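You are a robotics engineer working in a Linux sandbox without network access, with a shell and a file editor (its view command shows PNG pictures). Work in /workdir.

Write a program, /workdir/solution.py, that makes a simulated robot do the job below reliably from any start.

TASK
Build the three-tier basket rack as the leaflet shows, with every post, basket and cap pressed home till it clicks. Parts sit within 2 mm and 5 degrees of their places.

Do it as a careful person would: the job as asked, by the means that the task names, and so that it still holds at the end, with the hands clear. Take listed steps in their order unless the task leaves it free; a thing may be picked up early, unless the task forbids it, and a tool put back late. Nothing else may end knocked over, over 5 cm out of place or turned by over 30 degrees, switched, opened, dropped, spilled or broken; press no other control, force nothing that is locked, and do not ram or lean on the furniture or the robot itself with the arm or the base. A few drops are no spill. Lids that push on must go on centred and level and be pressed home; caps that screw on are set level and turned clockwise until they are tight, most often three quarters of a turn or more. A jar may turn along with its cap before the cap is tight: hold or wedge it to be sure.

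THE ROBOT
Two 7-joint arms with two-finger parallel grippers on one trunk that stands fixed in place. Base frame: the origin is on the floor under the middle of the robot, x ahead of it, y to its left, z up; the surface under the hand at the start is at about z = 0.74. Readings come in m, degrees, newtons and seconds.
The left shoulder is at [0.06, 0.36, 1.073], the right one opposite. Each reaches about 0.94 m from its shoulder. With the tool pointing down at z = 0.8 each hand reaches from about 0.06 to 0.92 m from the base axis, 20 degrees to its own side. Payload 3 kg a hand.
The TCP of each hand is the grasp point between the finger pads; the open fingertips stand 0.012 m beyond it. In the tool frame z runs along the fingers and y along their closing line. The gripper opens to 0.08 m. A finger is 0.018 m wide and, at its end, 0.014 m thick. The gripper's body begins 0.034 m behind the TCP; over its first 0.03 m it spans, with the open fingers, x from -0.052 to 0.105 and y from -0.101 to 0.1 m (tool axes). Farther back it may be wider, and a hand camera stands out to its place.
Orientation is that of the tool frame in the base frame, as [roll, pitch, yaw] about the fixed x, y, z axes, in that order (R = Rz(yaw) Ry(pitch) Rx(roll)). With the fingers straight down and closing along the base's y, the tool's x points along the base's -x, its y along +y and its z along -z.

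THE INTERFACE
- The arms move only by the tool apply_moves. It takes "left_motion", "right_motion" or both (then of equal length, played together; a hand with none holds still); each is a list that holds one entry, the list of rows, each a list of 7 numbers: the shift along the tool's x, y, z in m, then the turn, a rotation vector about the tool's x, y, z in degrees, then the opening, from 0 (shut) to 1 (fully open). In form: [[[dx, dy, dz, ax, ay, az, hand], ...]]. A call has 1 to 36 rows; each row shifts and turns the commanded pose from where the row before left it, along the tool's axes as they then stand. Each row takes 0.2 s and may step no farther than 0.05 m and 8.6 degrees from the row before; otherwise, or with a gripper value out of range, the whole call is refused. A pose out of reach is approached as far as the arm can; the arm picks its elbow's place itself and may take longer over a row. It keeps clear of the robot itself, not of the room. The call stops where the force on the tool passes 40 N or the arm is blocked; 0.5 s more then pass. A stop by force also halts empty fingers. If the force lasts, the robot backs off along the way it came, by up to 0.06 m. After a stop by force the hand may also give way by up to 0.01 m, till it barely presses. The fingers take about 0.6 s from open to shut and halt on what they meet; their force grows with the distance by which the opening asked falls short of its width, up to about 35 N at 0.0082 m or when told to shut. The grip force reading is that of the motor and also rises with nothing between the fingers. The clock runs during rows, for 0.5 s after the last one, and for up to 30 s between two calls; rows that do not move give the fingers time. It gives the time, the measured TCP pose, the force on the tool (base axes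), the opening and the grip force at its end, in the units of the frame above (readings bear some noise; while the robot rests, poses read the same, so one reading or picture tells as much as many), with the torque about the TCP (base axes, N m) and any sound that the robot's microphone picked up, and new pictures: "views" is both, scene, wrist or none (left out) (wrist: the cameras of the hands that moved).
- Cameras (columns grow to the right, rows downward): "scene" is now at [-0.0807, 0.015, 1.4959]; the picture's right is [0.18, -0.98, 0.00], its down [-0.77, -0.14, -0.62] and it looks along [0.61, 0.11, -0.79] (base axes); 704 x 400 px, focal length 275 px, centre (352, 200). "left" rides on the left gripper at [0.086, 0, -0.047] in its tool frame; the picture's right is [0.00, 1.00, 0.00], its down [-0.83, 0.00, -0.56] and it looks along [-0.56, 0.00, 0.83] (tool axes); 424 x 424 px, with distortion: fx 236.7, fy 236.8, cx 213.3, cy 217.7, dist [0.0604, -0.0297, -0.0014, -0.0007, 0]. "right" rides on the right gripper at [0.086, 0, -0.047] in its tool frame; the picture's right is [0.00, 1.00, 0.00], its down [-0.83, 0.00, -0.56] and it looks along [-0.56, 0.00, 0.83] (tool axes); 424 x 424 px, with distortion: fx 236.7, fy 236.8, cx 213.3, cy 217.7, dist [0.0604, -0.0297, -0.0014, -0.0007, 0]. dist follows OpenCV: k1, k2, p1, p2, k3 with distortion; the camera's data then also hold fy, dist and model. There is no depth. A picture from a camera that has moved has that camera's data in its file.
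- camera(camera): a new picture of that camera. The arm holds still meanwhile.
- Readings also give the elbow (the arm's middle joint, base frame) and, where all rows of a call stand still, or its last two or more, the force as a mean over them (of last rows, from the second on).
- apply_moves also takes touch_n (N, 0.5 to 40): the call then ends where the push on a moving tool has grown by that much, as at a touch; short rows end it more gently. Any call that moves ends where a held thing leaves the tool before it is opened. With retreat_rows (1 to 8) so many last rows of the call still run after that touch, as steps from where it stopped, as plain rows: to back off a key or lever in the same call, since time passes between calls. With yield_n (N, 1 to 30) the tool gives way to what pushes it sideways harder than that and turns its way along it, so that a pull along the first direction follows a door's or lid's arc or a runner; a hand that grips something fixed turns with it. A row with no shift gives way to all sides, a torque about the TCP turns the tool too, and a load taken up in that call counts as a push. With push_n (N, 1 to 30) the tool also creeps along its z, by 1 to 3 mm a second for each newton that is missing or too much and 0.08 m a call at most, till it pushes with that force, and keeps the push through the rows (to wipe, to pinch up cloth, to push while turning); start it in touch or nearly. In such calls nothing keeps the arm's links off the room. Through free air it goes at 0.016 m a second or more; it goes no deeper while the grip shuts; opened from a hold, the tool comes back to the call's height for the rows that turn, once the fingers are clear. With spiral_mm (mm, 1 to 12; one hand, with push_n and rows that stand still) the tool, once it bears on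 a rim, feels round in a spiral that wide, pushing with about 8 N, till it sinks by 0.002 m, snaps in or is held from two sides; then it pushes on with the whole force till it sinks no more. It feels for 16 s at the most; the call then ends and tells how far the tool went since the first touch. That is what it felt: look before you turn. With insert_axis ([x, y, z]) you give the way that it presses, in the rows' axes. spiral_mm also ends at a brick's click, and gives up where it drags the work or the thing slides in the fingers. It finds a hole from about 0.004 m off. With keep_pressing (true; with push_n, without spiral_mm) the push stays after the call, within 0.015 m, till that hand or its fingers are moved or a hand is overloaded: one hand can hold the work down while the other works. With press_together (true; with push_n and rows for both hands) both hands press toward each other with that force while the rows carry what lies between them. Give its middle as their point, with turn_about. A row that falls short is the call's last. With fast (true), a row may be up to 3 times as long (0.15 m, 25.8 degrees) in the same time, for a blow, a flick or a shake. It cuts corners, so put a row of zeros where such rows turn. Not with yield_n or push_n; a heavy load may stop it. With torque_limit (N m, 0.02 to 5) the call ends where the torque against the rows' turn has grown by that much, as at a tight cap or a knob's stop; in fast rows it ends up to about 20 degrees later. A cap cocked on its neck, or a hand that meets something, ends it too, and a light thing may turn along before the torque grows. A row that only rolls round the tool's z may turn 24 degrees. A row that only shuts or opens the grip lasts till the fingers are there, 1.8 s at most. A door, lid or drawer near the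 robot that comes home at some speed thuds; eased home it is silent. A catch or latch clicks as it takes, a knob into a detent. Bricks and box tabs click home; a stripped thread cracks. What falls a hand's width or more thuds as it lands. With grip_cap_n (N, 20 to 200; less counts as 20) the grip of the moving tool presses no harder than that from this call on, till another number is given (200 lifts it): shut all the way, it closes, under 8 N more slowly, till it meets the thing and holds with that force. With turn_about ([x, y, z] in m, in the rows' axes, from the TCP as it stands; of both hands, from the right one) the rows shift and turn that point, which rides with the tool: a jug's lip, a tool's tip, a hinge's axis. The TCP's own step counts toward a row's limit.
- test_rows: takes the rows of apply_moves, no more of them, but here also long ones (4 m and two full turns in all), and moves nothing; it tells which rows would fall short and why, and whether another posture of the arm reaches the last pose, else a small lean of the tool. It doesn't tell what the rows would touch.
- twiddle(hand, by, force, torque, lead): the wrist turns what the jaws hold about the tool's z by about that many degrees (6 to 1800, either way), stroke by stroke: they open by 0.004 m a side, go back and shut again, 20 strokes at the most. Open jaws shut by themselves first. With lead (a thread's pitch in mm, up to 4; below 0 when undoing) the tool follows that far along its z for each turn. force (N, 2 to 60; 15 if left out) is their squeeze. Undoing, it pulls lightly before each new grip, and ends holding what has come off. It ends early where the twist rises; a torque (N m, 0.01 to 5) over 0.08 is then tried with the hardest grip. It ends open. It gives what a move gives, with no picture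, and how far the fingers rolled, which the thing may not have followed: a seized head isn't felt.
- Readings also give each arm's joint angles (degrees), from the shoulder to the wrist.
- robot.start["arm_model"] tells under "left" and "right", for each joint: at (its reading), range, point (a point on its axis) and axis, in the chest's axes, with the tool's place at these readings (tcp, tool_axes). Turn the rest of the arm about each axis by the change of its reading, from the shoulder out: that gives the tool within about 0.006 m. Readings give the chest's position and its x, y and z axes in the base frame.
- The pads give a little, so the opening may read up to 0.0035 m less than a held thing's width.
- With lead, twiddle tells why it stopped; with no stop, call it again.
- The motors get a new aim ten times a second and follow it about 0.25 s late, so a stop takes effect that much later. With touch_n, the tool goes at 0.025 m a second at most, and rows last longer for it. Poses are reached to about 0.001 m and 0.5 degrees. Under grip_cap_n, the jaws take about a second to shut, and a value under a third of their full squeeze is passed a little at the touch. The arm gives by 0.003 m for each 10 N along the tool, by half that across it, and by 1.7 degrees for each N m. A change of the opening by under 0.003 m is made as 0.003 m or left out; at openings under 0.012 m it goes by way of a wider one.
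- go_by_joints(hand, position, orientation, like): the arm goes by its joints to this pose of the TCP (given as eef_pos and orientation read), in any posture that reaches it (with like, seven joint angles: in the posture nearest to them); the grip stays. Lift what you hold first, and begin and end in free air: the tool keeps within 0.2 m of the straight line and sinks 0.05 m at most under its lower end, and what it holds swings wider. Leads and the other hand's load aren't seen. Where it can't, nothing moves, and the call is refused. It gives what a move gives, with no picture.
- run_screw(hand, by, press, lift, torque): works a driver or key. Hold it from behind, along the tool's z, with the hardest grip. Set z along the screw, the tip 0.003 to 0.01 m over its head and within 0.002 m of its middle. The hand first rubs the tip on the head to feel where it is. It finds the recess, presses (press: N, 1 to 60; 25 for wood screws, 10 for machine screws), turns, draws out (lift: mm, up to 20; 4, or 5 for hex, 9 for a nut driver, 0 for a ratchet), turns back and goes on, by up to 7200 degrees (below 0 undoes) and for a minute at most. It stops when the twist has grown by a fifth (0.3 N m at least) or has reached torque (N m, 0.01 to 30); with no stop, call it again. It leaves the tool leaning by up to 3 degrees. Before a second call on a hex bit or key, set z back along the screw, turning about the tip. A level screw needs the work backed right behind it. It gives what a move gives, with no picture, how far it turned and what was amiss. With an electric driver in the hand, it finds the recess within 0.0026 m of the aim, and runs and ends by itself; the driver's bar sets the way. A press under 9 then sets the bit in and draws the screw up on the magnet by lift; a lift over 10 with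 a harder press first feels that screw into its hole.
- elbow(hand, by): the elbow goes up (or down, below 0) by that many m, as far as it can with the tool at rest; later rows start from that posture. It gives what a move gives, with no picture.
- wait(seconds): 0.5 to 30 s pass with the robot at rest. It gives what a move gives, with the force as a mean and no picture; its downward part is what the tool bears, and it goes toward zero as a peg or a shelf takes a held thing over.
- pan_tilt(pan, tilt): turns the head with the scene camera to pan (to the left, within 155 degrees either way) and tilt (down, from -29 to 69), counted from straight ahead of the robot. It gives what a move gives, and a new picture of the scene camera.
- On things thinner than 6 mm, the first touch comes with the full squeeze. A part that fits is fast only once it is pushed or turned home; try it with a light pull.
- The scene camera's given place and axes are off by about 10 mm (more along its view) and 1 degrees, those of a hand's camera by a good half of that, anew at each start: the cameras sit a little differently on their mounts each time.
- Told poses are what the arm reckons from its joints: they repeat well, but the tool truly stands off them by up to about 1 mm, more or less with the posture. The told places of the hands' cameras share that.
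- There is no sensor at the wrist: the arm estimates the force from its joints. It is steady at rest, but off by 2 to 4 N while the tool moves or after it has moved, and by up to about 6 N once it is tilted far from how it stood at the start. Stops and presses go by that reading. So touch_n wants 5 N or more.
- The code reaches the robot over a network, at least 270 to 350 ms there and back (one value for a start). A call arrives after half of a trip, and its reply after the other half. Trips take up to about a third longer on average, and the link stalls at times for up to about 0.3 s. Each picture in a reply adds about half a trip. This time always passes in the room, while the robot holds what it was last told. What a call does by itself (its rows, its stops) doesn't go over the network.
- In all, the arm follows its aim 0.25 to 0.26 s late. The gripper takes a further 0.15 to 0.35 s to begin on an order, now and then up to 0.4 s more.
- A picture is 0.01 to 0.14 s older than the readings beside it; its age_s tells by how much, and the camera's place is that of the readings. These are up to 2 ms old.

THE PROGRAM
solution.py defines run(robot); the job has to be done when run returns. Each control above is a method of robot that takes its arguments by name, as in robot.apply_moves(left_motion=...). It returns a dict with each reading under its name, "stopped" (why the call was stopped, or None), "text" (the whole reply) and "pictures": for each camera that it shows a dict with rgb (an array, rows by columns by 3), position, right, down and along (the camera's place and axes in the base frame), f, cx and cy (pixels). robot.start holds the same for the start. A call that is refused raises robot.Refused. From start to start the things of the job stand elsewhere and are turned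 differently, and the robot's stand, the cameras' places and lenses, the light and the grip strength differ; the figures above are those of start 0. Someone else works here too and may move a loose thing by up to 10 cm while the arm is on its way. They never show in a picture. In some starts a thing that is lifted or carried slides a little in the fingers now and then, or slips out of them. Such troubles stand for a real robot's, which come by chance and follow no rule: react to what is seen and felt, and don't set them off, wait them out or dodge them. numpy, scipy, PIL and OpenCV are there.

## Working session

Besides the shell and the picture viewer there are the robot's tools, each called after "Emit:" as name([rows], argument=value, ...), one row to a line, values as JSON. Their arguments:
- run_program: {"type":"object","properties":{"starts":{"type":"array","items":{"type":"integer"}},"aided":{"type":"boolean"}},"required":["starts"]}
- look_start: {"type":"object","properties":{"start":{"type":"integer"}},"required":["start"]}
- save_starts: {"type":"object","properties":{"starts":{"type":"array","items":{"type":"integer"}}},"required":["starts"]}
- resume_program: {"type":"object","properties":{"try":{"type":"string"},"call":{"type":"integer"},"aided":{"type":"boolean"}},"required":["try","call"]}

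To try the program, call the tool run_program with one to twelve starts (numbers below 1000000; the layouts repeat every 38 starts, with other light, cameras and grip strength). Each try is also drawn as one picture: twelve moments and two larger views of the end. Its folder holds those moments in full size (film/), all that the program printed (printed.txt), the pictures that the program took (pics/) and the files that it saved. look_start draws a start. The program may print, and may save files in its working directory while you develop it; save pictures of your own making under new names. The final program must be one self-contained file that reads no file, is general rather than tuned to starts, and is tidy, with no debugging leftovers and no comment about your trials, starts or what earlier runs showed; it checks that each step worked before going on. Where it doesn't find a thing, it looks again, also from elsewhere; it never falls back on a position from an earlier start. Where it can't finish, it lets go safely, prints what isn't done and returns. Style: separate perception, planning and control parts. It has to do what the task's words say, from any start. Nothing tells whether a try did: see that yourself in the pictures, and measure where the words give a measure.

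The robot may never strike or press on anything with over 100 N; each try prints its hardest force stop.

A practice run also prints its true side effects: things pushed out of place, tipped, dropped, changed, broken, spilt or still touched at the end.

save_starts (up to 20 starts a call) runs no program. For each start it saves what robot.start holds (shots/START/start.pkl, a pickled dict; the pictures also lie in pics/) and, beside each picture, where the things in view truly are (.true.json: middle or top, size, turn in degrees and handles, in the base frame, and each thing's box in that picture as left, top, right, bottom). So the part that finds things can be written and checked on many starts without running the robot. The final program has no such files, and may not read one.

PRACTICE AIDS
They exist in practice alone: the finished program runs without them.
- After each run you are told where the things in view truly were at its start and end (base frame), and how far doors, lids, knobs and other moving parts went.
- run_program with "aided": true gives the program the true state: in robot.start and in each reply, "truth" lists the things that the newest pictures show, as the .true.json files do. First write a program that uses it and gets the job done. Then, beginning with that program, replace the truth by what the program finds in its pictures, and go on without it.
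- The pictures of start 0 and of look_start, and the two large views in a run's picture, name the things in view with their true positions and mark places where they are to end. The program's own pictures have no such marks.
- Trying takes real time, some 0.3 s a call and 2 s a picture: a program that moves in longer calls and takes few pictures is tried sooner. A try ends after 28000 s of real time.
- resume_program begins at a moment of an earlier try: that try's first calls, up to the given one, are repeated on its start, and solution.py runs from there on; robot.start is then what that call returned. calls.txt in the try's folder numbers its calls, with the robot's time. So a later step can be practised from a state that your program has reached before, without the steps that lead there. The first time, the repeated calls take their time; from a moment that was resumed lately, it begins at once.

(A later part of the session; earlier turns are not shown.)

```bash
cd /workdir/dev; cat src/00_head.py src/30_arm.py
```

```text
"""Builds the three-tier basket rack in the order of its leaflet.

Blue basket, four posts, pink basket, four posts, yellow basket, four caps, two dividers.
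The file has four parts: geometry, perception, planning and control. Lengths are in metres,
angles in degrees unless they are rotation vectors, and poses are 4 x 4 matrices.
"""
import collections
import contextlib
import copy
import functools
import itertools
from dataclasses import dataclass, field, replace

import cv2
import numpy as np
from scipy import ndimage
from scipy.optimize import least_squares, minimize
from scipy.spatial import cKDTree
from scipy.spatial.distance import cdist
from scipy.spatial.transform import Rotation

# ======================================================================================
# Geometry: the parts, the hand, and poses
# ======================================================================================

UP = np.array([0.0, 0.0, 1.0])
TABLE_GUESS = 0.74
BOARD_HEIGHT = 0.009
LEAFLET_HEIGHT, TUB_HEIGHT = 0.3, 0.11

# A basket's frame lies in the middle of its perforated floor, with x along its length.
BASKET_HALF, FLOOR_HALF = np.array([0.116, 0.074]), np.array([0.096, 0.056])
HOLE_PITCH = np.array([0.013464, 0.0132])
HOLE_INDEX = np.array([(i, j) for i in np.arange(13) - 6 for j in np.arange(8) - 3.5
                       if not (i == 0 and abs(j) < 1)])
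HOLES = np.column_stack([HOLE_INDEX * HOLE_PITCH, np.zeros(len(HOLE_INDEX))])
SOCKET_HEIGHT = 0.044
SOCKETS = np.array([(x * 0.1044, y * 0.0623, SOCKET_HEIGHT) for x in (1, -1) for y in (1, -1)])
RIM_HEIGHT, RIM_MIDDLE = 0.037, 0.0682
SLOT_OFFSET = 0.0337
WALL_SLOPE, WALL_MIDDLE = 12, (0.0675, 0.0304)          # of a long wall together with its skirt
FLOOR_HALF_THICKNESS = 0.0015
FOOT_HEIGHT = 0.010
TIER_PITCH = 0.088

# Posts and caps have their frame at the tip of the spigot, with z along their axis.
# A profile is a list of (radius, height) rings.
POST_PROFILE = np.array([(0.007, 0.001), (0.007, 0.012), (0.0083, 0.012), (0.0083, 0.088)])
CAP_PROFILE = np.array([(0.0069, 0), (0.0069, 0.010), (0.0107, 0.010), (0.0101, 0.021),
                        (0.007, 0.023), (0.002, 0.024)])
POST_LENGTH, POST_RADIUS = 0.088, 0.0083
SPIGOTS = {'post': 0.012, 'cap': 0.010}
ON_THE_RIM = {'post': 0.0115, 'cap': 0.0106}            # height over home of a part that misses its socket

# A divider's frame lies in the middle of its lower edge, with x along that edge.
DIVIDER_HEIGHT, DIVIDER_SHOULDER = 0.050, 0.037

# A board's frame lies under the middle of its divider, with x pointing to the row of posts.
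BOARD_LOW, BOARD_HIGH = np.array([-0.031, -0.134]), np.array([0.259, 0.134])
BOARD_POSTS = np.array([(0.058, y, 0) for y in (-0.09, -0.03, 0.03, 0.09)])
BOARD_RINGS = np.array([(0.003, y, 0) for y in (-0.105, 0.105)])

SHOULDERS = {'left': np.array([0.06, 0.36, 1.073]), 'right': np.array([0.06, -0.36, 1.073])}
SIDES = {'left': 1, 'right': -1}
FULL_GAP = 0.08
FINGERTIP = 0.012
CAMERA_PLACE = np.array([0.086, 0.0, -0.047])
FINGERS_DOWN = np.diag([-1.0, 1.0, -1.0])


CLOCK = 0  #DBG
import pickle; PICTURES = itertools.count()  #DBG
def plain(x): return [plain(i) for i in x] if isinstance(x, list) else (type(x).__name__, {k: plain(v) for k, v in vars(x).items()}) if hasattr(x, '__dataclass_fields__') else x  #DBG
def dump(tag, views, **data): pickle.dump((CLOCK, tag, [(v.number, v.arm.name, v.arm.mount, v.tool, v.gap) for v in views if v], data), open('events.pkl', 'ab'))  #DBG


def log(*items):  #DBG
    open('log.txt', 'a').write(' '.join(['%5.0f' % CLOCK, *map(str, items)]) + '\n')  #DBG


def fmt(pose):  #DBG
    a = Rotation.from_matrix(pose[:3, :3]).as_euler('xyz', degrees=True)  #DBG
    return '(%.1f %.1f %.1f | %.1f %.1f %.1f)' % (*(pose[:3, 3] * 1e3), *a)  #DBG


def frame(position=(0, 0, 0), rotvec=(0, 0, 0)):
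    pose = np.eye(4)
    pose[:3, :3] = Rotation.from_rotvec(rotvec).as_matrix()
    pose[:3, 3] = position
    return pose


def level_frame(position, yaw):
    return frame(position, np.radians(yaw) * UP)


def axis_frame(position, axis):
    """The frame at position whose z is the given axis."""
    hinge = np.cross(UP, axis)
    sine = np.linalg.norm(hinge)
    return frame(position, np.arctan2(sine, axis[2]) * (hinge / sine if sine > 1e-9 else np.eye(3)[0]))


def first(choice):
    """The sort key of choices that begin with their cost or score."""
    return choice[0]


def transform(pose, points):
    return np.asarray(points, float) @ pose[:3, :3].T + pose[:3, 3]


def inverse(pose):
    return np.linalg.inv(pose)


def shifted(pose, shift):
    """The pose moved by a shift given in the base frame."""
    return frame(shift) @ pose


def at_height(pose, z):
    return shifted(pose, (z - pose[2, 3]) * UP)


def yaw_of(pose):
    return np.degrees(np.arctan2(pose[1, 0], pose[0, 0]))


def tilt_of(pose):
    return np.degrees(np.arccos(np.clip(pose[2, 2], -1, 1)))


def wrap(angle, period=360):
    return (angle + period / 2) % period - period / 2


def unit(vector):
    return np.asarray(vector, float) / np.linalg.norm(vector, axis=-1, keepdims=True)


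def difference(pose, other):
    """Distance and angle between two poses."""
    turn = Rotation.from_matrix(pose[:3, :3].T @ other[:3, :3])
    return np.linalg.norm(pose[:3, 3] - other[:3, 3]), np.degrees(turn.magnitude())


def is_near(pose, other, distance, angle):
    return np.linalg.norm(pose[:3, 3] - other[:3, 3]) < distance and difference(pose, other)[1] < angle


def tool_pose(position, yaw=0.0, lean=0.0, roll=0.0):
    """Fingers down, turned by yaw; a positive lean raises the side of the hand camera."""
    pose = level_frame(position, yaw)
    pose[:3, :3] = pose[:3, :3] @ FINGERS_DOWN
    return pose @ frame(rotvec=np.radians([roll, lean, 0]))


def tool_angles(pose):
    """The yaw, lean and roll that tool_pose takes to give this orientation."""
    _, _, z, w = Rotation.from_matrix(pose[:3, :3] @ FINGERS_DOWN).as_quat()
    yaw = wrap(np.degrees(2 * np.arctan2(z, w)))
    swing = Rotation.from_matrix(tool_pose((0, 0, 0), yaw)[:3, :3].T @ pose[:3, :3])
    roll, lean, _ = swing.as_rotvec(degrees=True)
    return np.array([yaw, lean, roll])


# ======================================================================================
# Control: one arm
# ======================================================================================

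class Trouble(Exception):
    """A step did not work out as planned."""


class Missing(Trouble):
    """A thing is not where it was thought to be, so the table has to be looked at again."""


class Arm:
    """Turns target poses into rows, and keeps track of the pose that was last commanded."""

    MAX_ROWS = 36

    def __init__(self, robot, name):
        self.robot, self.name, self.side = robot, name, SIDES[name]
        self.mount = np.zeros(6)                        # how the hand camera sits off its told place
        self.gains = None                               # and its white balance
        self.load = None                                # the held part, posed in the tool frame
        self.held_gap = 0.0
        self.taken_at = None                            # the tool's pose when it picked that part up
        self.clicks = 0
        self.read(robot.start)
        self.aim = self.pose.copy()
        self.opening = min(self.gap, FULL_GAP)

    def read(self, reply):
        self.pose = frame(reply[self.name + '_eef_pos'])
        angles = reply[self.name + '_orientation']
        self.pose[:3, :3] = Rotation.from_euler('xyz', angles, degrees=True).as_matrix()
        self.gap = reply[self.name + '_finger_gap']
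        self.joints, self.elbow = reply[self.name + '_joint angles'], reply[self.name + '_elbow']
        self.stopped = reply['stopped']
        self.clicks += 'snap' in str(reply.get('heard'))
        global CLOCK; CLOCK = reply['clock']  #DBG
        self.force = reply[self.name + '_ft_force']  #DBG
        if reply.get('heard'): log('   heard', reply['heard'])  #DBG
        if self.stopped and 'as much as was asked' not in self.stopped: log('   STOP', self.stopped, fmt(self.pose), self.gap)  #DBG
        extra = [l for l in reply['text'].split('\n') if l and not l.startswith(('clock', 'left', 'right', 'chest', 'head', 'stopped', 'heard', 'truth'))]  #DBG
        if extra and reply['clock'] > 0: log('   TEXT', str(extra)[:300])  #DBG

    def look(self):
        return View(self.robot.camera(camera=self.name)['pictures'][self.name], self)

    def rows(self, poses):
        moves = [inverse(before) @ after for before, after in zip([self.aim, *poses], poses)]
        return np.array([[*move[:3, 3], *Rotation.from_matrix(move[:3, :3]).as_rotvec(degrees=True),
                          self.opening / FULL_GAP] for move in moves])

    def would_fall_short(self, poses):
        verdict = self.robot.test_rows(**{self.name + '_motion': [self.rows(poses).tolist()]})
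        if 'would fall short' in verdict['text']: log('   SHORT', verdict['text'][:200], fmt(poses[0]))  #DBG
        return 'would fall short' in verdict['text']

    def send(self, poses, **options):
        """Plays one row for each pose. False if the robot stopped it."""
        for part in np.array_split(self.rows(poses), -(-len(poses) // self.MAX_ROWS)):
            self.read(self.robot.apply_moves(**{self.name + '_motion': [part.tolist()]}, **options))
            if self.stopped:
                break
        self.aim = (self.pose if self.stopped else poses[-1]).copy()
        if self.load and self.gap < self.held_gap - min(0.008, 0.6 * self.held_gap):
            kind, self.load = self.load.kind, None
            raise Missing(f'the {name_of(kind)} slipped out of the fingers')
        return not self.stopped

    def move(self, *goals, step=0.042, pivot=(0, 0, 0)):
        """Goes through the goals in free air; a long way is gone in stages, with an eye on the elbow."""
        poses = [pose for start, goal in zip([self.aim, *goals], goals)
                 for pose in tool_path(self.name, start, goal, step, pivot=pivot)]
        far = len(poses) > 8 or difference(self.aim, poses[-1])[0] > 0.075
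        while poses:
            stages = -(-len(poses) // (3 if self.awkward() else 11)) if far else 1
            count = -(-len(poses) // stages)
            count = 1 if far and self.would_fall_short(poses[:count]) else count
            stage, poses = poses[:count], poses[count:]
            arrived = self.send(stage + stage[-1:])
            if far:
                self.raise_elbow()
            if not arrived:
                raise Missing(f'the {self.name} arm met something on its way')
            distance, angle = difference(self.aim, self.pose)
            if distance > 0.002 or angle > 1: log('   off', len(poses), round(distance * 1e3, 1), round(angle, 1), fmt(self.aim), self.joints)  #DBG
            if distance > 0.001 or angle > 0.6:
                self.aim = self.pose.copy()
                poses = poses and tool_path(self.name, self.aim, poses[0], step, pivot=pivot) + poses[1:]
            if distance > (0.025 if poses else 0.008) or angle > (12 if poses else 4):
                raise Trouble(f'the {self.name} arm fell short of its goal')

    def twist(self):
        """How far the upper arm is turned about itself."""
        return abs(self.joints[2])

    def awkward(self):
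        """Whether the arm is in a posture from which the elbow may swing out fast."""
        return self.twist() > 45 or elbow_swing(self.name, self.pose, self.elbow) > 0.055

    def raise_elbow(self):
        """Brings back an elbow that has swung aside, where it could meet the wall."""
        for _ in range(3):
            swing = elbow_swing(self.name, self.pose, self.elbow)
            if -0.12 < swing < 0.05 or stretch(self.name, self.pose) < 0.26:
                return
            self.read(self.robot.elbow(hand=self.name, by=0.2))
            log('   elbow', self.name, round(swing, 2), '->', round(elbow_swing(self.name, self.pose, self.elbow), 2), np.round(self.joints[:3]))  #DBG
            if abs(elbow_swing(self.name, self.pose, self.elbow) - swing) < 0.01:
                return

    def untwist(self):
        """Takes up the easy posture again if the upper arm has turned over."""
        if self.twist() > 70:
            log('   untwist', self.name, self.joints)  #DBG
            angles = Rotation.from_matrix(self.aim[:3, :3]).as_euler('xyz', degrees=True)
            with contextlib.suppress(self.robot.Refused):
                self.read(self.robot.go_by_joints(hand=self.name, position=self.aim[:3, 3].tolist(),
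                                                  orientation=angles.tolist(), like=easy_joints(self.name, self.aim)))
            self.aim = self.pose.copy()

    def approach(self, goal, pivot=(0, 0, 0)):
        """Comes down onto the goal, making up on the way for what the arm trails its aim by."""
        self.move(shifted(goal, 0.008 * UP), step=0.02, pivot=pivot)
        self.aim = self.pose.copy()
        self.move(goal, step=0.004, pivot=pivot)

    def feel(self, goal, force, step=0.0015):
        """Goes straight to the goal until the push has grown by the force. True at such a touch."""
        start = self.aim
        if self.send(tool_path(self.name, start, goal, step), touch_n=force):
            return False
        way = unit(goal[:3, 3] - start[:3, 3])
        self.aim = shifted(start, way * (way @ (self.pose[:3, 3] - start[:3, 3])))
        return True

    def push_down(self, depth, force, step=0.0015):
        return self.feel(shifted(self.aim, -depth * UP), force, step)

    def press_till_click(self, depth, forces):
        """Pushes down with one force after the other. True once a click was heard."""
        clicks = self.clicks
        for force in forces:
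            if self.clicks == clicks:
                self.push_down(depth, force, step=0.002)
                log('   press', force, fmt(self.pose), self.gap)  #DBG
        return self.clicks > clicks

    def wipe(self, shift, force):
        """Moves along what the fingers touch, pressing on it with the force."""
        self.send(tool_path(self.name, self.aim, shifted(self.aim, shift), 0.003), push_n=force)
        self.aim = self.pose.copy()

    def rise(self, height, step=0.02):
        self.move(shifted(self.aim, height * UP), step=step)

    def wiggle(self, radius, turn, heights):
        """Goes round a widening spiral, turning to and fro, between two heights over the present one.

        That lets a held basket drop onto its posts, or come free of them.
        """
        centre, u = self.aim[:3, 3], np.linspace(0, 1, 31)
        radii, angles = radius * np.r_[np.minimum(1, 1.2 * u), 0], 6 * np.pi * np.r_[u, 0]
        shifts = np.column_stack([radii * np.cos(angles), radii * np.sin(angles), np.linspace(*heights, 32)])
        self.send([level_frame(centre + shift, yaw) @ frame(-centre) @ self.aim
                   for shift, yaw in zip(shifts, turn * np.sin(2 * angles / 3))])

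    def rock_down(self, z, force):
        """Lowers a held plate to the height z, turning it to and fro so that it finds its way."""
        start, rows = self.aim, np.arange(max(6, int((self.aim[2, 3] - z) / 0.0005)))[::-1]
        poses = [at_height(start, z + 0.0005 * row) @ frame(rotvec=np.radians(2) * np.sin(row * np.pi / 3) * UP)
                 for row in rows]
        if not self.send(poses, touch_n=force):
            self.send([at_height(start, self.aim[2, 3])])

    def wait(self, seconds):
        self.read(self.robot.wait(seconds=seconds))

    def set_opening(self, opening):
        self.opening = opening
        self.send([self.aim] * 3)

    def grip(self, part, width):
        """Shuts the fingers on a part of this width. True if they hold it."""
        self.set_opening(0.0)
        log('   grip', part.kind, self.gap, self.force)  #DBG
        if not max(width - 0.005, 0.0003) < self.gap < width + 0.002:
            return False
        self.load, self.held_gap = Part(part.kind, inverse(self.pose) @ part.pose), self.gap
        self.taken_at = self.pose.copy()
        return True

    def release(self):
        """Opens the fingers, and returns the part that they held."""
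        part, self.load = Part(self.load.kind, self.pose @ self.load.pose), None
        self.set_opening(self.held_gap + 0.018)
        return part
```

```bash
cd /workdir/dev; cat src/05_world.py; cat src/22_plans.py
```

```text
def block(low, high, step=0.008):
    """Points that fill a box."""
    axes = [np.linspace(a, b, int(np.ceil((b - a) / step)) + 1) for a, b in zip(low, high)]
    return np.stack(np.meshgrid(*axes), -1).reshape(-1, 3)


def basket_points():
    points = block((*-BASKET_HALF, 0), (*BASKET_HALF, SOCKET_HEIGHT))
    x, y, z = np.abs(points).T
    points[:, 2] = np.where(x < 0.06, np.minimum(z, RIM_HEIGHT), z)
    return points[(x > 0.1) | (y > 0.06) | (z == 0)]


COLOURS = ('blue', 'pink', 'yellow')
LEAFLET = ['blue'] + 4 * ['post'] + ['pink'] + 4 * ['post'] + ['yellow'] + 4 * ['cap'] + 2 * ['divider']
POINTS = {'post': rings([(POST_RADIUS, z) for z in np.linspace(0, POST_LENGTH, 12)], 6),
          'cap': rings(CAP_PROFILE, 8),
          'divider': block((-0.058, 0, 0), (0.058, 0, DIVIDER_HEIGHT)),
          **dict.fromkeys(COLOURS, basket_points())}
HOLDER_POINTS = np.vstack([rings([(0.011, 0.004), (0.011, 0.011)], 8) + post for post in BOARD_POSTS]
                          + [rings([(0.0105, 0.006)], 8) + ring for ring in BOARD_RINGS]
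                          + [block((-0.005, -0.061, 0.004), (0.005, 0.061, 0.011))])


def footprint_distance(pose, points):
    """The level distance of points from a basket's outline."""
    beyond = np.abs(transform(inverse(pose), points)[..., :2]) - BASKET_HALF
    return np.linalg.norm(np.maximum(beyond, 0), axis=-1)


def name_of(kind):
    return kind + ' basket' if kind in COLOURS else kind


@dataclass(eq=False)
class Part:
    """A post, cap or divider, or a basket, whose kind is its colour."""
    kind: str
    pose: np.ndarray
    inspected: bool = False                             # whether it was seen from close by

    @property
    def middle(self):
        return transform(self.pose, MIDDLES.get(self.kind, 0.02 * UP))

    def points(self):
        return transform(self.pose, POINTS[self.kind])

    def bodies(self):
        return [transform(self.pose, body) for body in BODIES.get(self.kind, [BASKET_HULL])]


def lies_in(basket, part):
    return part.kind not in COLOURS and footprint_distance(basket.pose, part.middle) == 0 \
        and part.middle[2] > basket.pose[2, 3] + 0.004


@dataclass
class World:
    """What is known about the table."""
    table: float = TABLE_GUESS
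    front_edge: float = 0.0
    bare: np.ndarray = None                             # map of where bare wood was seen
    scenery: np.ndarray = None                          # points of things that are not ours
    boards: list = field(default_factory=list)
    loose: list = field(default_factory=list)
    spots: list = field(default_factory=list)           # pale things that await a closer look
    doubted: list = field(default_factory=list)         # finds that a closer look did not bear out
    failed: list = field(default_factory=list)          # tool poses at which a grasp or a look did not work
    site: np.ndarray = None                             # where the rack is meant to stand
    rack: np.ndarray = None                             # pose of the rack's top basket; before that, its site
    tiers: int = 0
    unpressed: bool = False                             # that basket has not clicked yet
    filled: list = field(default_factory=list)          # that basket's sockets with a post or cap
    slotted: list = field(default_factory=list)         # its slots with a divider

    @property
    def middle(self):
        """The point midway between the places of the two dividers."""
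        return np.mean([board[:3, 3] for board in self.boards], 0)

    @property
    def holders(self):
        """The places of the posts on the boards."""
        return np.vstack([transform(board, BOARD_POSTS) for board in self.boards])

    @property
    def back_edge(self):
        """The x beyond which the big things at the back may stand."""
        return max(board[0, 3] for board in self.boards) + 0.34

    def left_to_do(self):
        """The kinds of the parts that are not home yet, in the leaflet's order."""
        done = max(0, 5 * self.tiers - 4) + len(self.filled) + len(self.slotted) - self.unpressed
        return LEAFLET[done:]

    def next_kind(self):
        return next(iter(self.left_to_do()), None)

    def next_tier(self):
        return shifted(self.rack, TIER_PITCH * UP) if self.tiers else self.rack

    def floor_height(self):
        return self.table + FOOT_HEIGHT + (self.tiers - 1) * TIER_PITCH

    def add_tier(self, basket):
        self.tiers, self.filled = self.tiers + 1, []
        self.put(basket)

    def give_up_tier(self):
        """Counts a top basket that will not go home among the loose parts again."""
        self.tiers, self.filled, self.unpressed = self.tiers - 1, list(range(4)), False
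        self.loose.append(Part(COLOURS[self.tiers], self.rack))
        self.rack = at_height(self.rack, self.floor_height())

    def parts(self, kind):
        return [part for part in self.loose if part.kind == kind]

    def missing(self):
        """The kinds of small parts of which fewer are known than are still needed."""
        return [kind for kind in ('post', 'cap', 'divider') if len(self.parts(kind)) < self.left_to_do().count(kind)]

    def in_a_basket(self, part):
        return any(lies_in(basket, part) for basket in self.baskets())

    def failures_near(self, tool, distance, angle):
        return sum(is_near(tool, other, distance, angle) for other in self.failed)

    def times_doubted(self, part):
        """How often a closer look has failed to bear out such a part in this very place."""
        return sum(other.kind == part.kind and np.linalg.norm(other.middle - part.middle) < 0.003
                   for other in self.doubted)

    def known_at(self, point):
        """Whether a small part that is known already takes up this point."""
        return any(np.linalg.norm(part.points() - point, axis=1).min() < 0.012
                   for part in self.loose + self.rack_parts() if part.kind not in COLOURS)

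    def board_depth(self, points):
        """How far inside a board's outline the points are; negative outside."""
        local = [transform(inverse(board), points)[..., :2] for board in self.boards]
        return np.max([np.minimum(xy - BOARD_LOW, BOARD_HIGH - xy).min(-1) for xy in local], 0)

    def baskets(self):
        """The baskets that are open to the top: the loose ones, and the rack's top one."""
        top = [Part(COLOURS[self.tiers - 1], self.rack)] if self.tiers else []
        return [part for part in self.loose if part.kind in COLOURS] + top

    def in_rack(self, part):
        return part.kind in COLOURS[:self.tiers]

    def bulk(self, basket):
        """The points of a loose basket, or of the whole rack."""
        return np.vstack([part.points() for part in (self.rack_parts() if self.in_rack(basket) else [basket])])

    def with_shift(self, basket, shift):
        """The world as it would be with a loose basket, or the whole rack, shifted."""
        if self.in_rack(basket):
            return replace(self, rack=shifted(self.rack, shift))
        return replace(self, loose=[Part(part.kind, shifted(part.pose, shift)) if part.kind == basket.kind else part
                                    for part in self.loose])

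    def take(self, part):
        self.loose = [other for other in self.loose if other is not part]

    def put(self, part):
        if self.in_rack(part):
            self.rack = level_frame((*part.pose[:2, 3], self.floor_height()), yaw_of(part.pose))
        else:
            self.loose.append(part)

    def ground(self, points, margin=0.0):
        """The height of the table, board or basket at the points; the margin widens the latter two.

        The flat ends of a basket's rim count for the points that lie above them.
        """
        height = self.table + BOARD_HEIGHT * (self.board_depth(points) > -margin)
        for basket in self.baskets():
            local = transform(inverse(basket.pose), points)
            level, across = points[..., 2] - local[..., 2], np.abs(local[..., :2])
            over_end = (across < BASKET_HALF + margin).all(-1) & (across[..., 0] > SOCKETS[0, 0] - margin) \
                & (local[..., 2] > SOCKET_HEIGHT - 0.002)
            height = np.where((across < FLOOR_HALF + margin).all(-1), level + FLOOR_HALF_THICKNESS, height)
            height = np.where(over_end, level + SOCKET_HEIGHT, height)
        return height

    def on_ground(self, points):
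        return np.concatenate([points[..., :2], self.ground(points)[..., None]], -1)

    def surfaces_at(self, point, doubt):
        """The heights that the ground may have at a point, if that is doubtful by so much."""
        return {round(float(self.ground(point, margin)), 3) for margin in (doubt, -doubt)}

    def seat(self, kind, place):
        """The pose of a part that is home in a socket or slot of the top basket."""
        if kind == 'divider':
            return self.rack @ level_frame((place * SLOT_OFFSET, 0, FLOOR_HALF_THICKNESS), 90)
        return self.rack @ frame(SOCKETS[place] - SPIGOTS[kind] * UP)

    def open_places(self, kind):
        if kind == 'divider':
            return [slot for slot in (1, -1) if slot not in self.slotted]
        return [socket for socket in range(4) if socket not in self.filled]

    def rack_parts(self):
        parts = []
        for tier in range(self.tiers):
            below = (tier + 1 - self.tiers) * TIER_PITCH * UP
            parts.append(Part(COLOURS[tier], shifted(self.rack, below)))
            kind = 'cap' if tier == 2 else 'post'
            sockets = self.filled if tier + 1 == self.tiers else range(4)
            parts += [Part(kind, shifted(self.seat(kind, socket), below)) for socket in sockets]
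        return parts + [Part('divider', self.seat('divider', slot)) for slot in self.slotted]

    def obstacles(self, without=()):
        colours = [part.kind for part in without if part.kind in COLOURS]
        return np.vstack([part.points() for part in self.loose + self.rack_parts()
                          if part not in without and part.kind not in colours]
                         + [transform(board, HOLDER_POINTS) for board in self.boards]
                         + [spot + POINTS['cap'] for spot in self.spots] + [self.scenery])


@dataclass
class Grasp:
    """A way to take a part, and what can be done with the part when it is held so."""
    tool: np.ndarray
    opening: float
    width: float
    purpose: str                                        # 'fit', 'hand over' or 'set down'
    cost: float
    least_room: float = 0.003
    overshoot: float = 0.0                              # how much deeper the fingers feel for the ground
    arm: str = None
    hold: np.ndarray = None                             # the tool's pose in the part's frame
    shift: np.ndarray = None                            # where a basket that is in the way is to go


def turned_tools(part, leans, rolls=(0,), turn=0):
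    """Tool orientations, at the origin, whose fingers close across the axis of a post or cap."""
    axis = part.pose[:3, 2]
    if abs(axis[2]) > 0.95:
        yaws, rolls = np.arange(-180, 180, 15), (0,)
    else:
        yaws = np.degrees(np.arctan2(axis[1], axis[0])) + turn + np.array([0, 180])
    return [(tool_pose((0, 0, 0), yaw, lean, roll), wrap(yaw), lean)
            for yaw in yaws for lean in leans for roll in rolls]


def pads_on(world, tool, point, opening):
    """The tool with the middle of its pads on the point, or as near as the ground allows."""
    tool = shifted(tool, point) @ frame((0, 0, -0.003))
    return shifted(tool, max(0.0, 0.002 - height_over_ground(world, tool, hand_boxes(opening)[:2])) * UP)


def righting_lean(axis_in_tool):
    """The tool's lean that stands a held part's axis upright, or upside down if that is nearer."""
    return wrap(np.degrees(np.arctan2(-axis_in_tool[0], axis_in_tool[2])), 180)


def post_grasps(world, part):
    """A lying post may also be taken askew, which turns it, or by the very fingertips."""
    if tilt_of(part.pose) < 15:
        top = transform(part.pose, (POST_LENGTH - POST_GRIP) * UP)
        return [Grasp(shifted(tool, top), 0.036, WIDTHS['post'], 'fit', abs(yaw) / 90)
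                for tool, yaw, _ in turned_tools(part, [0])]
    grasps = []
    for skew, roll in itertools.product((0, 20, -20, 40, -40), (0, 8, -8)):
        opening = 0.012 + (2 * POST_RADIUS + 0.018 * np.sin(np.radians(abs(skew)))) / np.cos(np.radians(skew))
        places = np.arange(0.019, 0.07, 0.01) if skew else np.arange(0.004, 0.085, 0.008)
        tools = turned_tools(part, (0, 15, 30, 42, -18), [roll], skew)
        for (turned, _, lean), along in itertools.product(tools, places):
            point = transform(part.pose, along * UP)
            deepest = pads_on(world, turned, point, opening)
            top_is_free = turned[:3, 0] @ part.pose[:3, 2] < -0.9 and 0.015 < along < 0.05 and lean <= 0 and not roll
            for tool in (shifted(deepest, lift * UP) for lift in (0, 0.004, 0.007)):
                depth = point[2] - transform(tool, FINGERTIP * UP)[2]
                passable = top_is_free and depth > 0.001
                if depth > -0.003:
                    grasps.append(Grasp(tool, opening, WIDTHS['post'], 'hand over' if passable else 'set down',
                                        4 * (not passable) + 900 * max(0.0, 0.004 - depth) + abs(skew) / 12
                                        + abs(roll) / 4 + abs(lean) / 15 + 30 * abs(along - 0.03), least_room=0.001))
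    return grasps


def cap_grasps(world, part):
    """In a cramped place, the fingers may also open less, and be set a little beside the cap's middle."""
    grasps = roomy_cap_grasps(world, part)
    return grasps + [replace(grasp, tool=grasp.tool @ frame((aside, 0, 0)), opening=grasp.width + 0.009,
                             least_room=0.001, cost=grasp.cost + 3 + 500 * abs(aside))
                     for grasp in grasps for aside in ((0, 0.004, -0.004) if abs(grasp.tool[2, 0]) < 0.2 else (0,))]


def roomy_cap_grasps(world, part):
    tilt, axis, grasps = tilt_of(part.pose), part.pose[:3, 2], []
    if tilt < 15:
        for tool, yaw, lean in turned_tools(part, (0, 15, 30, 42, -10, -18)):
            tool = shifted(tool, transform(part.pose, CAP_GRIP * UP))
            grasps.append(Grasp(tool, 0.036, WIDTHS['cap'], 'fit' if lean == 0 else 'set down',
                                abs(yaw) / 180 + (lean != 0) * 3 + abs(lean) / 15))
        return grasps
    for tool, _, lean in turned_tools(part, (-24, -18, -9, 0, 10, 20, 30, 38, 44), (0, 8, -8)):
        seen_from_tool = tool[:3, :3].T @ axis
        needed = righting_lean(seen_from_tool)
        left_over = abs(needed - np.clip(needed, *SETTING_LEANS))
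        wrong_way_up = (seen_from_tool[2] > 0) != (tilt > 110)
        cost = (9 if wrong_way_up or left_over > CAP_SLACK else left_over / 10) + abs(lean) / 60 + 4 * (tilt > 110) \
            + abs(tool_angles(tool)[2]) / 4
        grasps.append(Grasp(pads_on(world, tool, transform(part.pose, 0.017 * UP), 0.036),
< truncated lines 309-626 >
... pictures from high above show badly: in the baskets, and under their rims."""
    nooks = [(0, 0, 0), (0, 0.07, 0), (0, -0.07, 0), (0.112, 0, 0), (-0.112, 0, 0)]
    return [point for basket in world.baskets()[::-1] for point in world.on_ground(transform(basket.pose, nooks))]


def free_ground(world, kind):
    """A map of the distance to the nearest spot that is not flat and bare, or is too near the edge or the rack."""
    grid = plane_grid(MAP_LOW, MAP_HIGH, MAP_STEP, world.table)
    depth, x = world.board_depth(grid), grid[..., 0]
    off_rack = CAP_ROOM - 0.012 if kind == 'cap' and world.tiers < 3 else 0.025
    free = ((depth > 0.002) | (depth < -0.002) & world.bare) & (world.front_edge + 0.015 < x) & (x < world.back_edge)
    for place in (world.rack, world.rack if well_placed(world, world.rack) else world.site):
        free &= footprint_distance(place, grid) > off_rack
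    cells = np.round((world.obstacles()[:, :2] - MAP_LOW) / MAP_STEP).astype(int)
    free[tuple(np.clip(cells, 0, np.array(free.shape) - 1).T)] = False
    return ndimage.distance_transform_edt(free) * MAP_STEP


def clear_spots(world, free, arm, next_arms):
    """Spots on which the arm could put its load for one of the next arms, each with a cost, the best first."""
    spots = plane_grid(MAP_LOW, MAP_HIGH, 0.015, world.table).reshape(-1, 3)
    spots = spots[map_values(free, spots) > 0.025]

    def margin(name, spot):
        aside = spot[1] - world.middle[1]
        return min(reach_margin(name, tool_pose(spot + 0.05 * UP)), WORK_WIDTH - 0.13 - abs(aside),
                   MOST_ACROSS - 0.01 + SIDES[name] * aside)

    reach = np.array([min(margin(arm, spot), max(margin(other, spot) for other in next_arms)) for spot in spots])
    room = cKDTree(world.obstacles()[:, :2]).query(spots[:, :2])[0]
    costs = (3 * (1 - ramp(room, 0.03, 0.09)) + 3 * (1 - ramp(reach, 0, 0.1))
             + 2 * (1 - ramp(spots[:, 0] - world.front_edge, 0.045, 0.1))
             + 3 * (1 - ramp(footprint_distance(world.rack, spots), 0.05, 0.2))
             + 3 * np.linalg.norm((spots - world.rack[:3, 3])[:, :2], axis=1))
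    return sorted(zip(costs[reach > 0], spots[reach > 0]), key=first)


def setting_leans(load):
    """The tool's leans, the best first, at which a held post or cap comes to stand or, at last, to lie."""
    axis = load.pose[:3, 2]
    if abs(axis[1]) > 0.5:
        return [0.0]
    righting = righting_lean(axis)
    most = np.clip(righting, *SETTING_LEANS if load.kind == 'cap' else (-15, 15))
    leans = [lean for lean in most - np.sign(most) * np.array([0, 2, 4, 8, 16])
             if abs(righting - lean) < (CAP_SLACK + 4 if load.kind == 'cap' else 3)]
    return leans + [np.clip(wrap(righting + 90, 180), -20, 42)]


def settled(world, part):
    """A cap that was let go nearly upright or nearly upside down, once it has come to rest."""
    if part.kind != 'cap' or abs(part.pose[2, 2]) < 0.9:
        return part
    middle = world.on_ground(part.middle) + MIDDLES['cap']
    return Part('cap', centred('cap', middle, np.sign(part.pose[2, 2]) * UP))


def easy_to_take(world, part, arms):
    """Whether one of the arms has a good grasp of a part, even if it lies and rolls round a little."""
    for turn in (0,) if abs(part.pose[2, 2]) > 0.9 else (0, 20, -20):
        rolled = Part(part.kind, level_frame(part.middle, turn) @ frame(-part.middle) @ part.pose)
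        if not any(grasp.cost < 6 for grasp in rate_grasps(world, rolled, arms, wanted=lambda grasp: grasp.cost < 2.9)):
            return False
    return True


def plan_setting_down(world, arm, load):
    """A tool pose that puts the load, upright if it can, on a clear spot from where it can be fitted."""
    points, free = world.obstacles(), free_ground(world, load.kind)
    next_arms = fitting_arms(world, load.kind) or list(SIDES)
    spots = clear_spots(world, free, arm, next_arms) or clear_spots(world, free, arm, [arm])
    for lean in setting_leans(load):
        choices = []
        for tried, (spot_cost, spot) in enumerate(spots[:300]):
            if tried >= 25 and choices:
                break
            for yaw in np.arange(-180, 180, 30):
                tool = tool_pose((0, 0, 0), yaw, lean)
                body = transform(tool, np.vstack(load.bodies()))
                height = world.ground(spot) - body[:, 2].min()
                tool = shifted(tool, np.r_[spot[:2] - transform(tool, load.middle)[:2], height])
                room = map_values(free, transform(tool, load.points())).min()
                cost = pose_cost(world, arm, tool, 0.036, points, least_room=0.008) if room > 0.008 else np.inf
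                if np.isfinite(cost):
                    may_roll = 3 * abs((tool @ load.pose)[1, 2]) + 3 * (1 - ramp(room, 0.008, 0.03))
                    cost += spot_cost + may_roll * (load.kind == 'post') + 3 * world.failures_near(tool, 0.04, 40)
                    choices.append((cost + abs(wrap(yaw + 45 * SIDES[arm])) / 180, tool))
        choices.sort(key=first)
        for _, tool in choices[:20] + choices[20::3]:
            if easy_to_take(world, settled(world, Part(load.kind, tool @ load.pose)), next_arms):
                return tool
        if choices:
            return choices[0][1]
    return None


def plan_lift(world, arm, tool, load):
    """Waypoints that lift a load that was just gripped, drawing it out first if it lies under a rim."""
    if load.kind in COLOURS or abs((tool @ load.pose)[2, 2]) > 0.7:
        return [shifted(tool, (SHIFT_HEIGHT if load.kind in COLOURS else 0.025) * UP)]
    points = world.obstacles()
    overhead = points[points[:, 2] > transform(tool, load.points())[:, 2].max() + 0.005]
    shifts = [np.zeros(3)] + [reach * np.array([np.cos(a), np.sin(a), 0])
                              for reach in (0.02, 0.04) for a in np.arange(8) * np.pi / 4]

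    def ease(shift):
        room = clearance(arm, shifted(tool, shift + 0.025 * UP), 0.016, overhead, load)
        return min(0.003, room) - 0.01 * np.linalg.norm(shift)

    shift = max(shifts, key=ease)
    return [shifted(tool, shift + height * UP) for height in (0.004, 0.025)]


def plan_hand_over(world, giver, taker, load):
    """Tool poses of both hands, low over the rack, with the top of the giver's load pointing at the taker.

    A divider that is held by its edges is first stood on end, and taken by that end from above.
    """
    side, points, (x, y) = SIDES[giver], world.obstacles(), world.rack[:2, 3]
    if load.kind == 'divider' and abs(load.pose[1, 2]) > 0.7:
        offer = tool_pose((np.clip(x, 0.48, 0.6), y, 0), 90 * side, 90)
        divider = offer @ load.pose
        end = np.sign(divider[2, 0])
        take = divider @ frame((0.05 * end, 0, 0.012), (0, end * np.pi / 2, 0)) @ tool_pose((0, 0, 0), 90 + 90 * end)
    else:
        take = tool_pose((max(0.48, x), y - 0.02 * side, 0), -90 * side, 90)
        offers = [take @ STANDARD_HOLDS[load.kind] @ level_frame((0, 0, 0), turn) @ inverse(load.pose)
                  for turn in np.arange(0, 360, 180 if load.kind == 'divider' else 2)]
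        offer = max(offers, key=lambda tool: tool[2, 0] - tool[2, 2])
    for z in world.table + np.arange(0.22, 0.42, 0.01):
        if all(clearance(arm, shifted(tool, z * UP) @ frame((0, 0, -back)), 0.04, points, held) > 0.028
               for arm, tool, held in ((giver, offer, load), (taker, take, None)) for back in (0, 0.12)):
            break
    return shifted(offer, z * UP), shifted(take, z * UP)


def fitting_arms(world, kind):
    """The arms that reach an open place for this kind of part; both, if its turn has not come."""
    if kind != world.next_kind() or kind in COLOURS:
        return list(SIDES)
    return [arm for arm in SIDES if np.isfinite(best_place(world, arm, kind, STANDARD_HOLDS[kind])[0])]


def plan_grasp(world, part):
    """The grasp that brings a part nearest to being fitted, or None."""
    if part.kind in COLOURS:
        return plan_basket_grasp(world, part)
    grasps = rate_grasps(world, part, SIDES)
    if part.kind == world.next_kind():
        costs = {arm: best_place(world, arm, part.kind, STANDARD_HOLDS[part.kind])[0] for arm in SIDES}
        grasps = [replace(grasp, cost=grasp.cost + min(10, costs[grasp.arm] if grasp.purpose == 'fit' else 10))
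                  for grasp in grasps]
    return min(grasps, key=lambda grasp: grasp.cost, default=None)


def follow_grasp(world, part, planned):
    """The grasp nearest to the planned one for the part's renewed pose; None if that is far off."""
    def wanted(grasp):
        return is_near(grasp.tool, planned.tool, 0.025, 12) \
            and (part.kind not in COLOURS or is_near(inverse(part.pose) @ grasp.tool, planned.hold, 0.001, 1))

    return min(rate_grasps(world, part, [planned.arm], wanted=wanted), default=None,
               key=lambda grasp: np.dot(difference(grasp.tool, planned.tool), (1, 0.002))
               + 0.002 * grasp.cost * (part.kind == 'post'))


def choose_part(world, kind):
    """The loose part to take next: an easy one, but first those that are in the way of later steps."""
    for part in world.loose:
        failures = sum(np.linalg.norm(tool[:3, 3] - part.middle) < 0.04 for tool in world.failed)
        if world.in_a_basket(part) or (in_the_way(world, part) and failures < 3 and plan_grasp(world, part)):
            return part
    parts = world.parts(kind)
    if kind in COLOURS:
        return next(iter(parts), None)
    ahead = [plan_basket_grasp(world, basket, parts) for basket in world.parts('pink')]

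    def cost(part):
        grasp = plan_grasp(world, part)
        aloofness = sum(8 * min(0.3, np.linalg.norm(part.middle - later.tool[:3, 3])) for later in ahead if later)
        aloofness += 50 * min(0.15, footprint_distance(world.rack, part.middle)) * (world.tiers == 1)
        return (grasp.cost if grasp else 50) + aloofness

    return min(parts, key=cost, default=None)


def in_the_way(world, part):
    """Whether a cap, or a post that has strayed from its holder, will be hard to get at once the rack has grown."""
    to_rack = footprint_distance(world.rack, part.middle)
    if part.kind == 'cap':
        return world.tiers < 3 and to_rack < CAP_ROOM
    return part.kind == 'post' == world.next_kind() and to_rack < 0.16 \
        and np.linalg.norm(world.holders - part.pose[:3, 3], axis=1).min() > 0.012


def ready_to_fit(world, load):
    """Whether it is a held part's turn, and it hangs upright under the hand."""
    return load.kind == world.next_kind() and tilt_of(load.pose) > (135 if load.kind in COLOURS else 160)


def between_the_pads(load):
    """A gripped part's pose in the tool frame, once the flat pads have lined it up."""
    if load.kind in COLOURS:
        return load.pose
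    if load.kind == 'divider':
        across = load.pose[:3, np.abs(load.pose[1, :3]).argmax()]
        pose = frame(rotvec=np.cross(across, (0, np.sign(across[1]), 0))) @ load.pose
        return shifted(pose, -transform(pose, DIVIDER_SHOULDER / 2 * UP) * [0, 1, 0])
    axis = load.pose[:3, 2]
    lined_up = unit(axis * [1, abs(axis[1]) > 0.8, 1])
    return centred(load.kind, (load.middle + (load.middle @ axis) * (lined_up - axis)) * [1, 0, 1], lined_up)


def refit(world, load, place, tool):
    """The tool pose nearest to the given one at which the load is home."""
    seat = world.seat(load.kind, place)
    turn = yaw_of(inverse(seat) @ tool @ load.pose)
    if load.kind == 'divider':
        turn -= wrap(turn, 180)
    return seat @ level_frame((0, 0, 0), turn) @ inverse(load.pose)


def likeliest_offset(misses):
    """Where to feel for a socket next, from where it was seen, after these offsets have missed it."""
    grid = plane_grid((-0.006, -0.006), (0.006, 0.006), 0.0002)
    belief = (1 + (np.linalg.norm(grid, axis=2) / 0.0018) ** 2) ** -3
    for miss in misses:
        belief *= 0.05 + ramp(np.linalg.norm(grid[..., :2] - miss, axis=2), 0.0005, 0.001)
    return grid.reshape(-1, 3)[blur(belief, 2.5).argmax()]


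def off_slot(world, slot, pose):
    """How far to the side of its slots the worse end of a divider is."""
    ends = transform(inverse(world.seat('divider', slot)) @ pose, [(0.055, 0, 0.025), (-0.055, 0, 0.025)])
    return np.abs(ends[:, 1]).max()


def plan_pressing(world, arms):
    """The first arm that can press on the top basket's floor, and its tool pose at the touch."""
    point = transform(world.rack, (FLOOR_HALF_THICKNESS + FINGERTIP) * UP)
    tool = tool_pose(point, wrap(yaw_of(world.rack) + 90, 180))
    return next((arm for arm in arms if reach_margin(arm, shifted(tool, 0.05 * UP)) > 0.02),
                max(arms, key=lambda arm: reach_margin(arm, tool))), tool


def rack_overviews(world, tool):
    """Poses higher up and to the sides, from which to look for a rack that has gone out of sight."""
    height = min(tool[2, 3] + 0.1, world.table + 0.42)
    return [shifted(at_height(tool, height), shift) for shift in ((0, 0, 0), (-0.08, 0.1, 0), (-0.08, -0.1, 0))]


def parking_pose(world, arm):
    y = world.middle[1] + 0.46 * SIDES[arm] if world.boards else 0.4 * SIDES[arm]
    return tool_pose((0.42, y, world.table + 0.38))


def easy_joints(arm, pose):
    """Rough joint angles, with the elbow straight up, for a pose like the parking pose."""
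    x, y = pose[:2, 3] - SHOULDERS[arm][:2]
    inward = -SIDES[arm] * np.degrees(np.arctan2(y, x))
    return [inward, -35.0, 0.0, 144.0, 0.0, 70.0, inward]


def opening_view(world, arm, attempt):
    """A tool pose that overlooks one side of the table; each attempt takes another."""
    x, y = ((0.52, 0.2), (0.36, 0.28), (0.6, 0.42))[attempt % 3]
    return tool_pose((x, y * SIDES[arm], world.table + 0.38))


def work_area(world, views):
    """The point between the two dividers' places, or None if nothing was found to go by."""
    if world.boards:
        return world.middle[:2]
    found = [rough_basket(views, colour, world.table) for colour in COLOURS[1:]]
    found = [pose[:2, 3] for pose in found if pose is not None]
    if not found:
        return None
    x, y = np.mean(found, 0)
    return np.array([x - 0.21, y if len(found) == 2 else y - 0.3 * np.sign(y)])


def survey_views(world, arm, area, attempt):
    """Tool poses high over one side of the work area, a little different at each attempt."""
    offset = (0.03, 0.0, -0.03)[attempt % 3]
    stands = ((-0.04, 0.47, 10), (0.15, 0.4, 0), (-0.06, 0.28, 10), (-0.04, 0.08, 10), (0.15, 0.12, 0))
    z = world.table + 0.38
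    return [tool_pose((max(0.3, area[0] + x + offset), area[1] + (y + offset) * SIDES[arm], z), 0, lean)
            for x, y, lean in stands]


def calibration_views(arm, basket):
    """Tool poses that look at a basket from different sides."""
    return [within_reach(arm, tool_pose(basket[:3, 3], yaw * SIDES[arm], lean) @ frame((0, 0, -0.17)))
            for yaw, lean in ((40, 15), (0, 0), (-45, 25), (-90, 0), (-120, 25), (-165, 10))]
```

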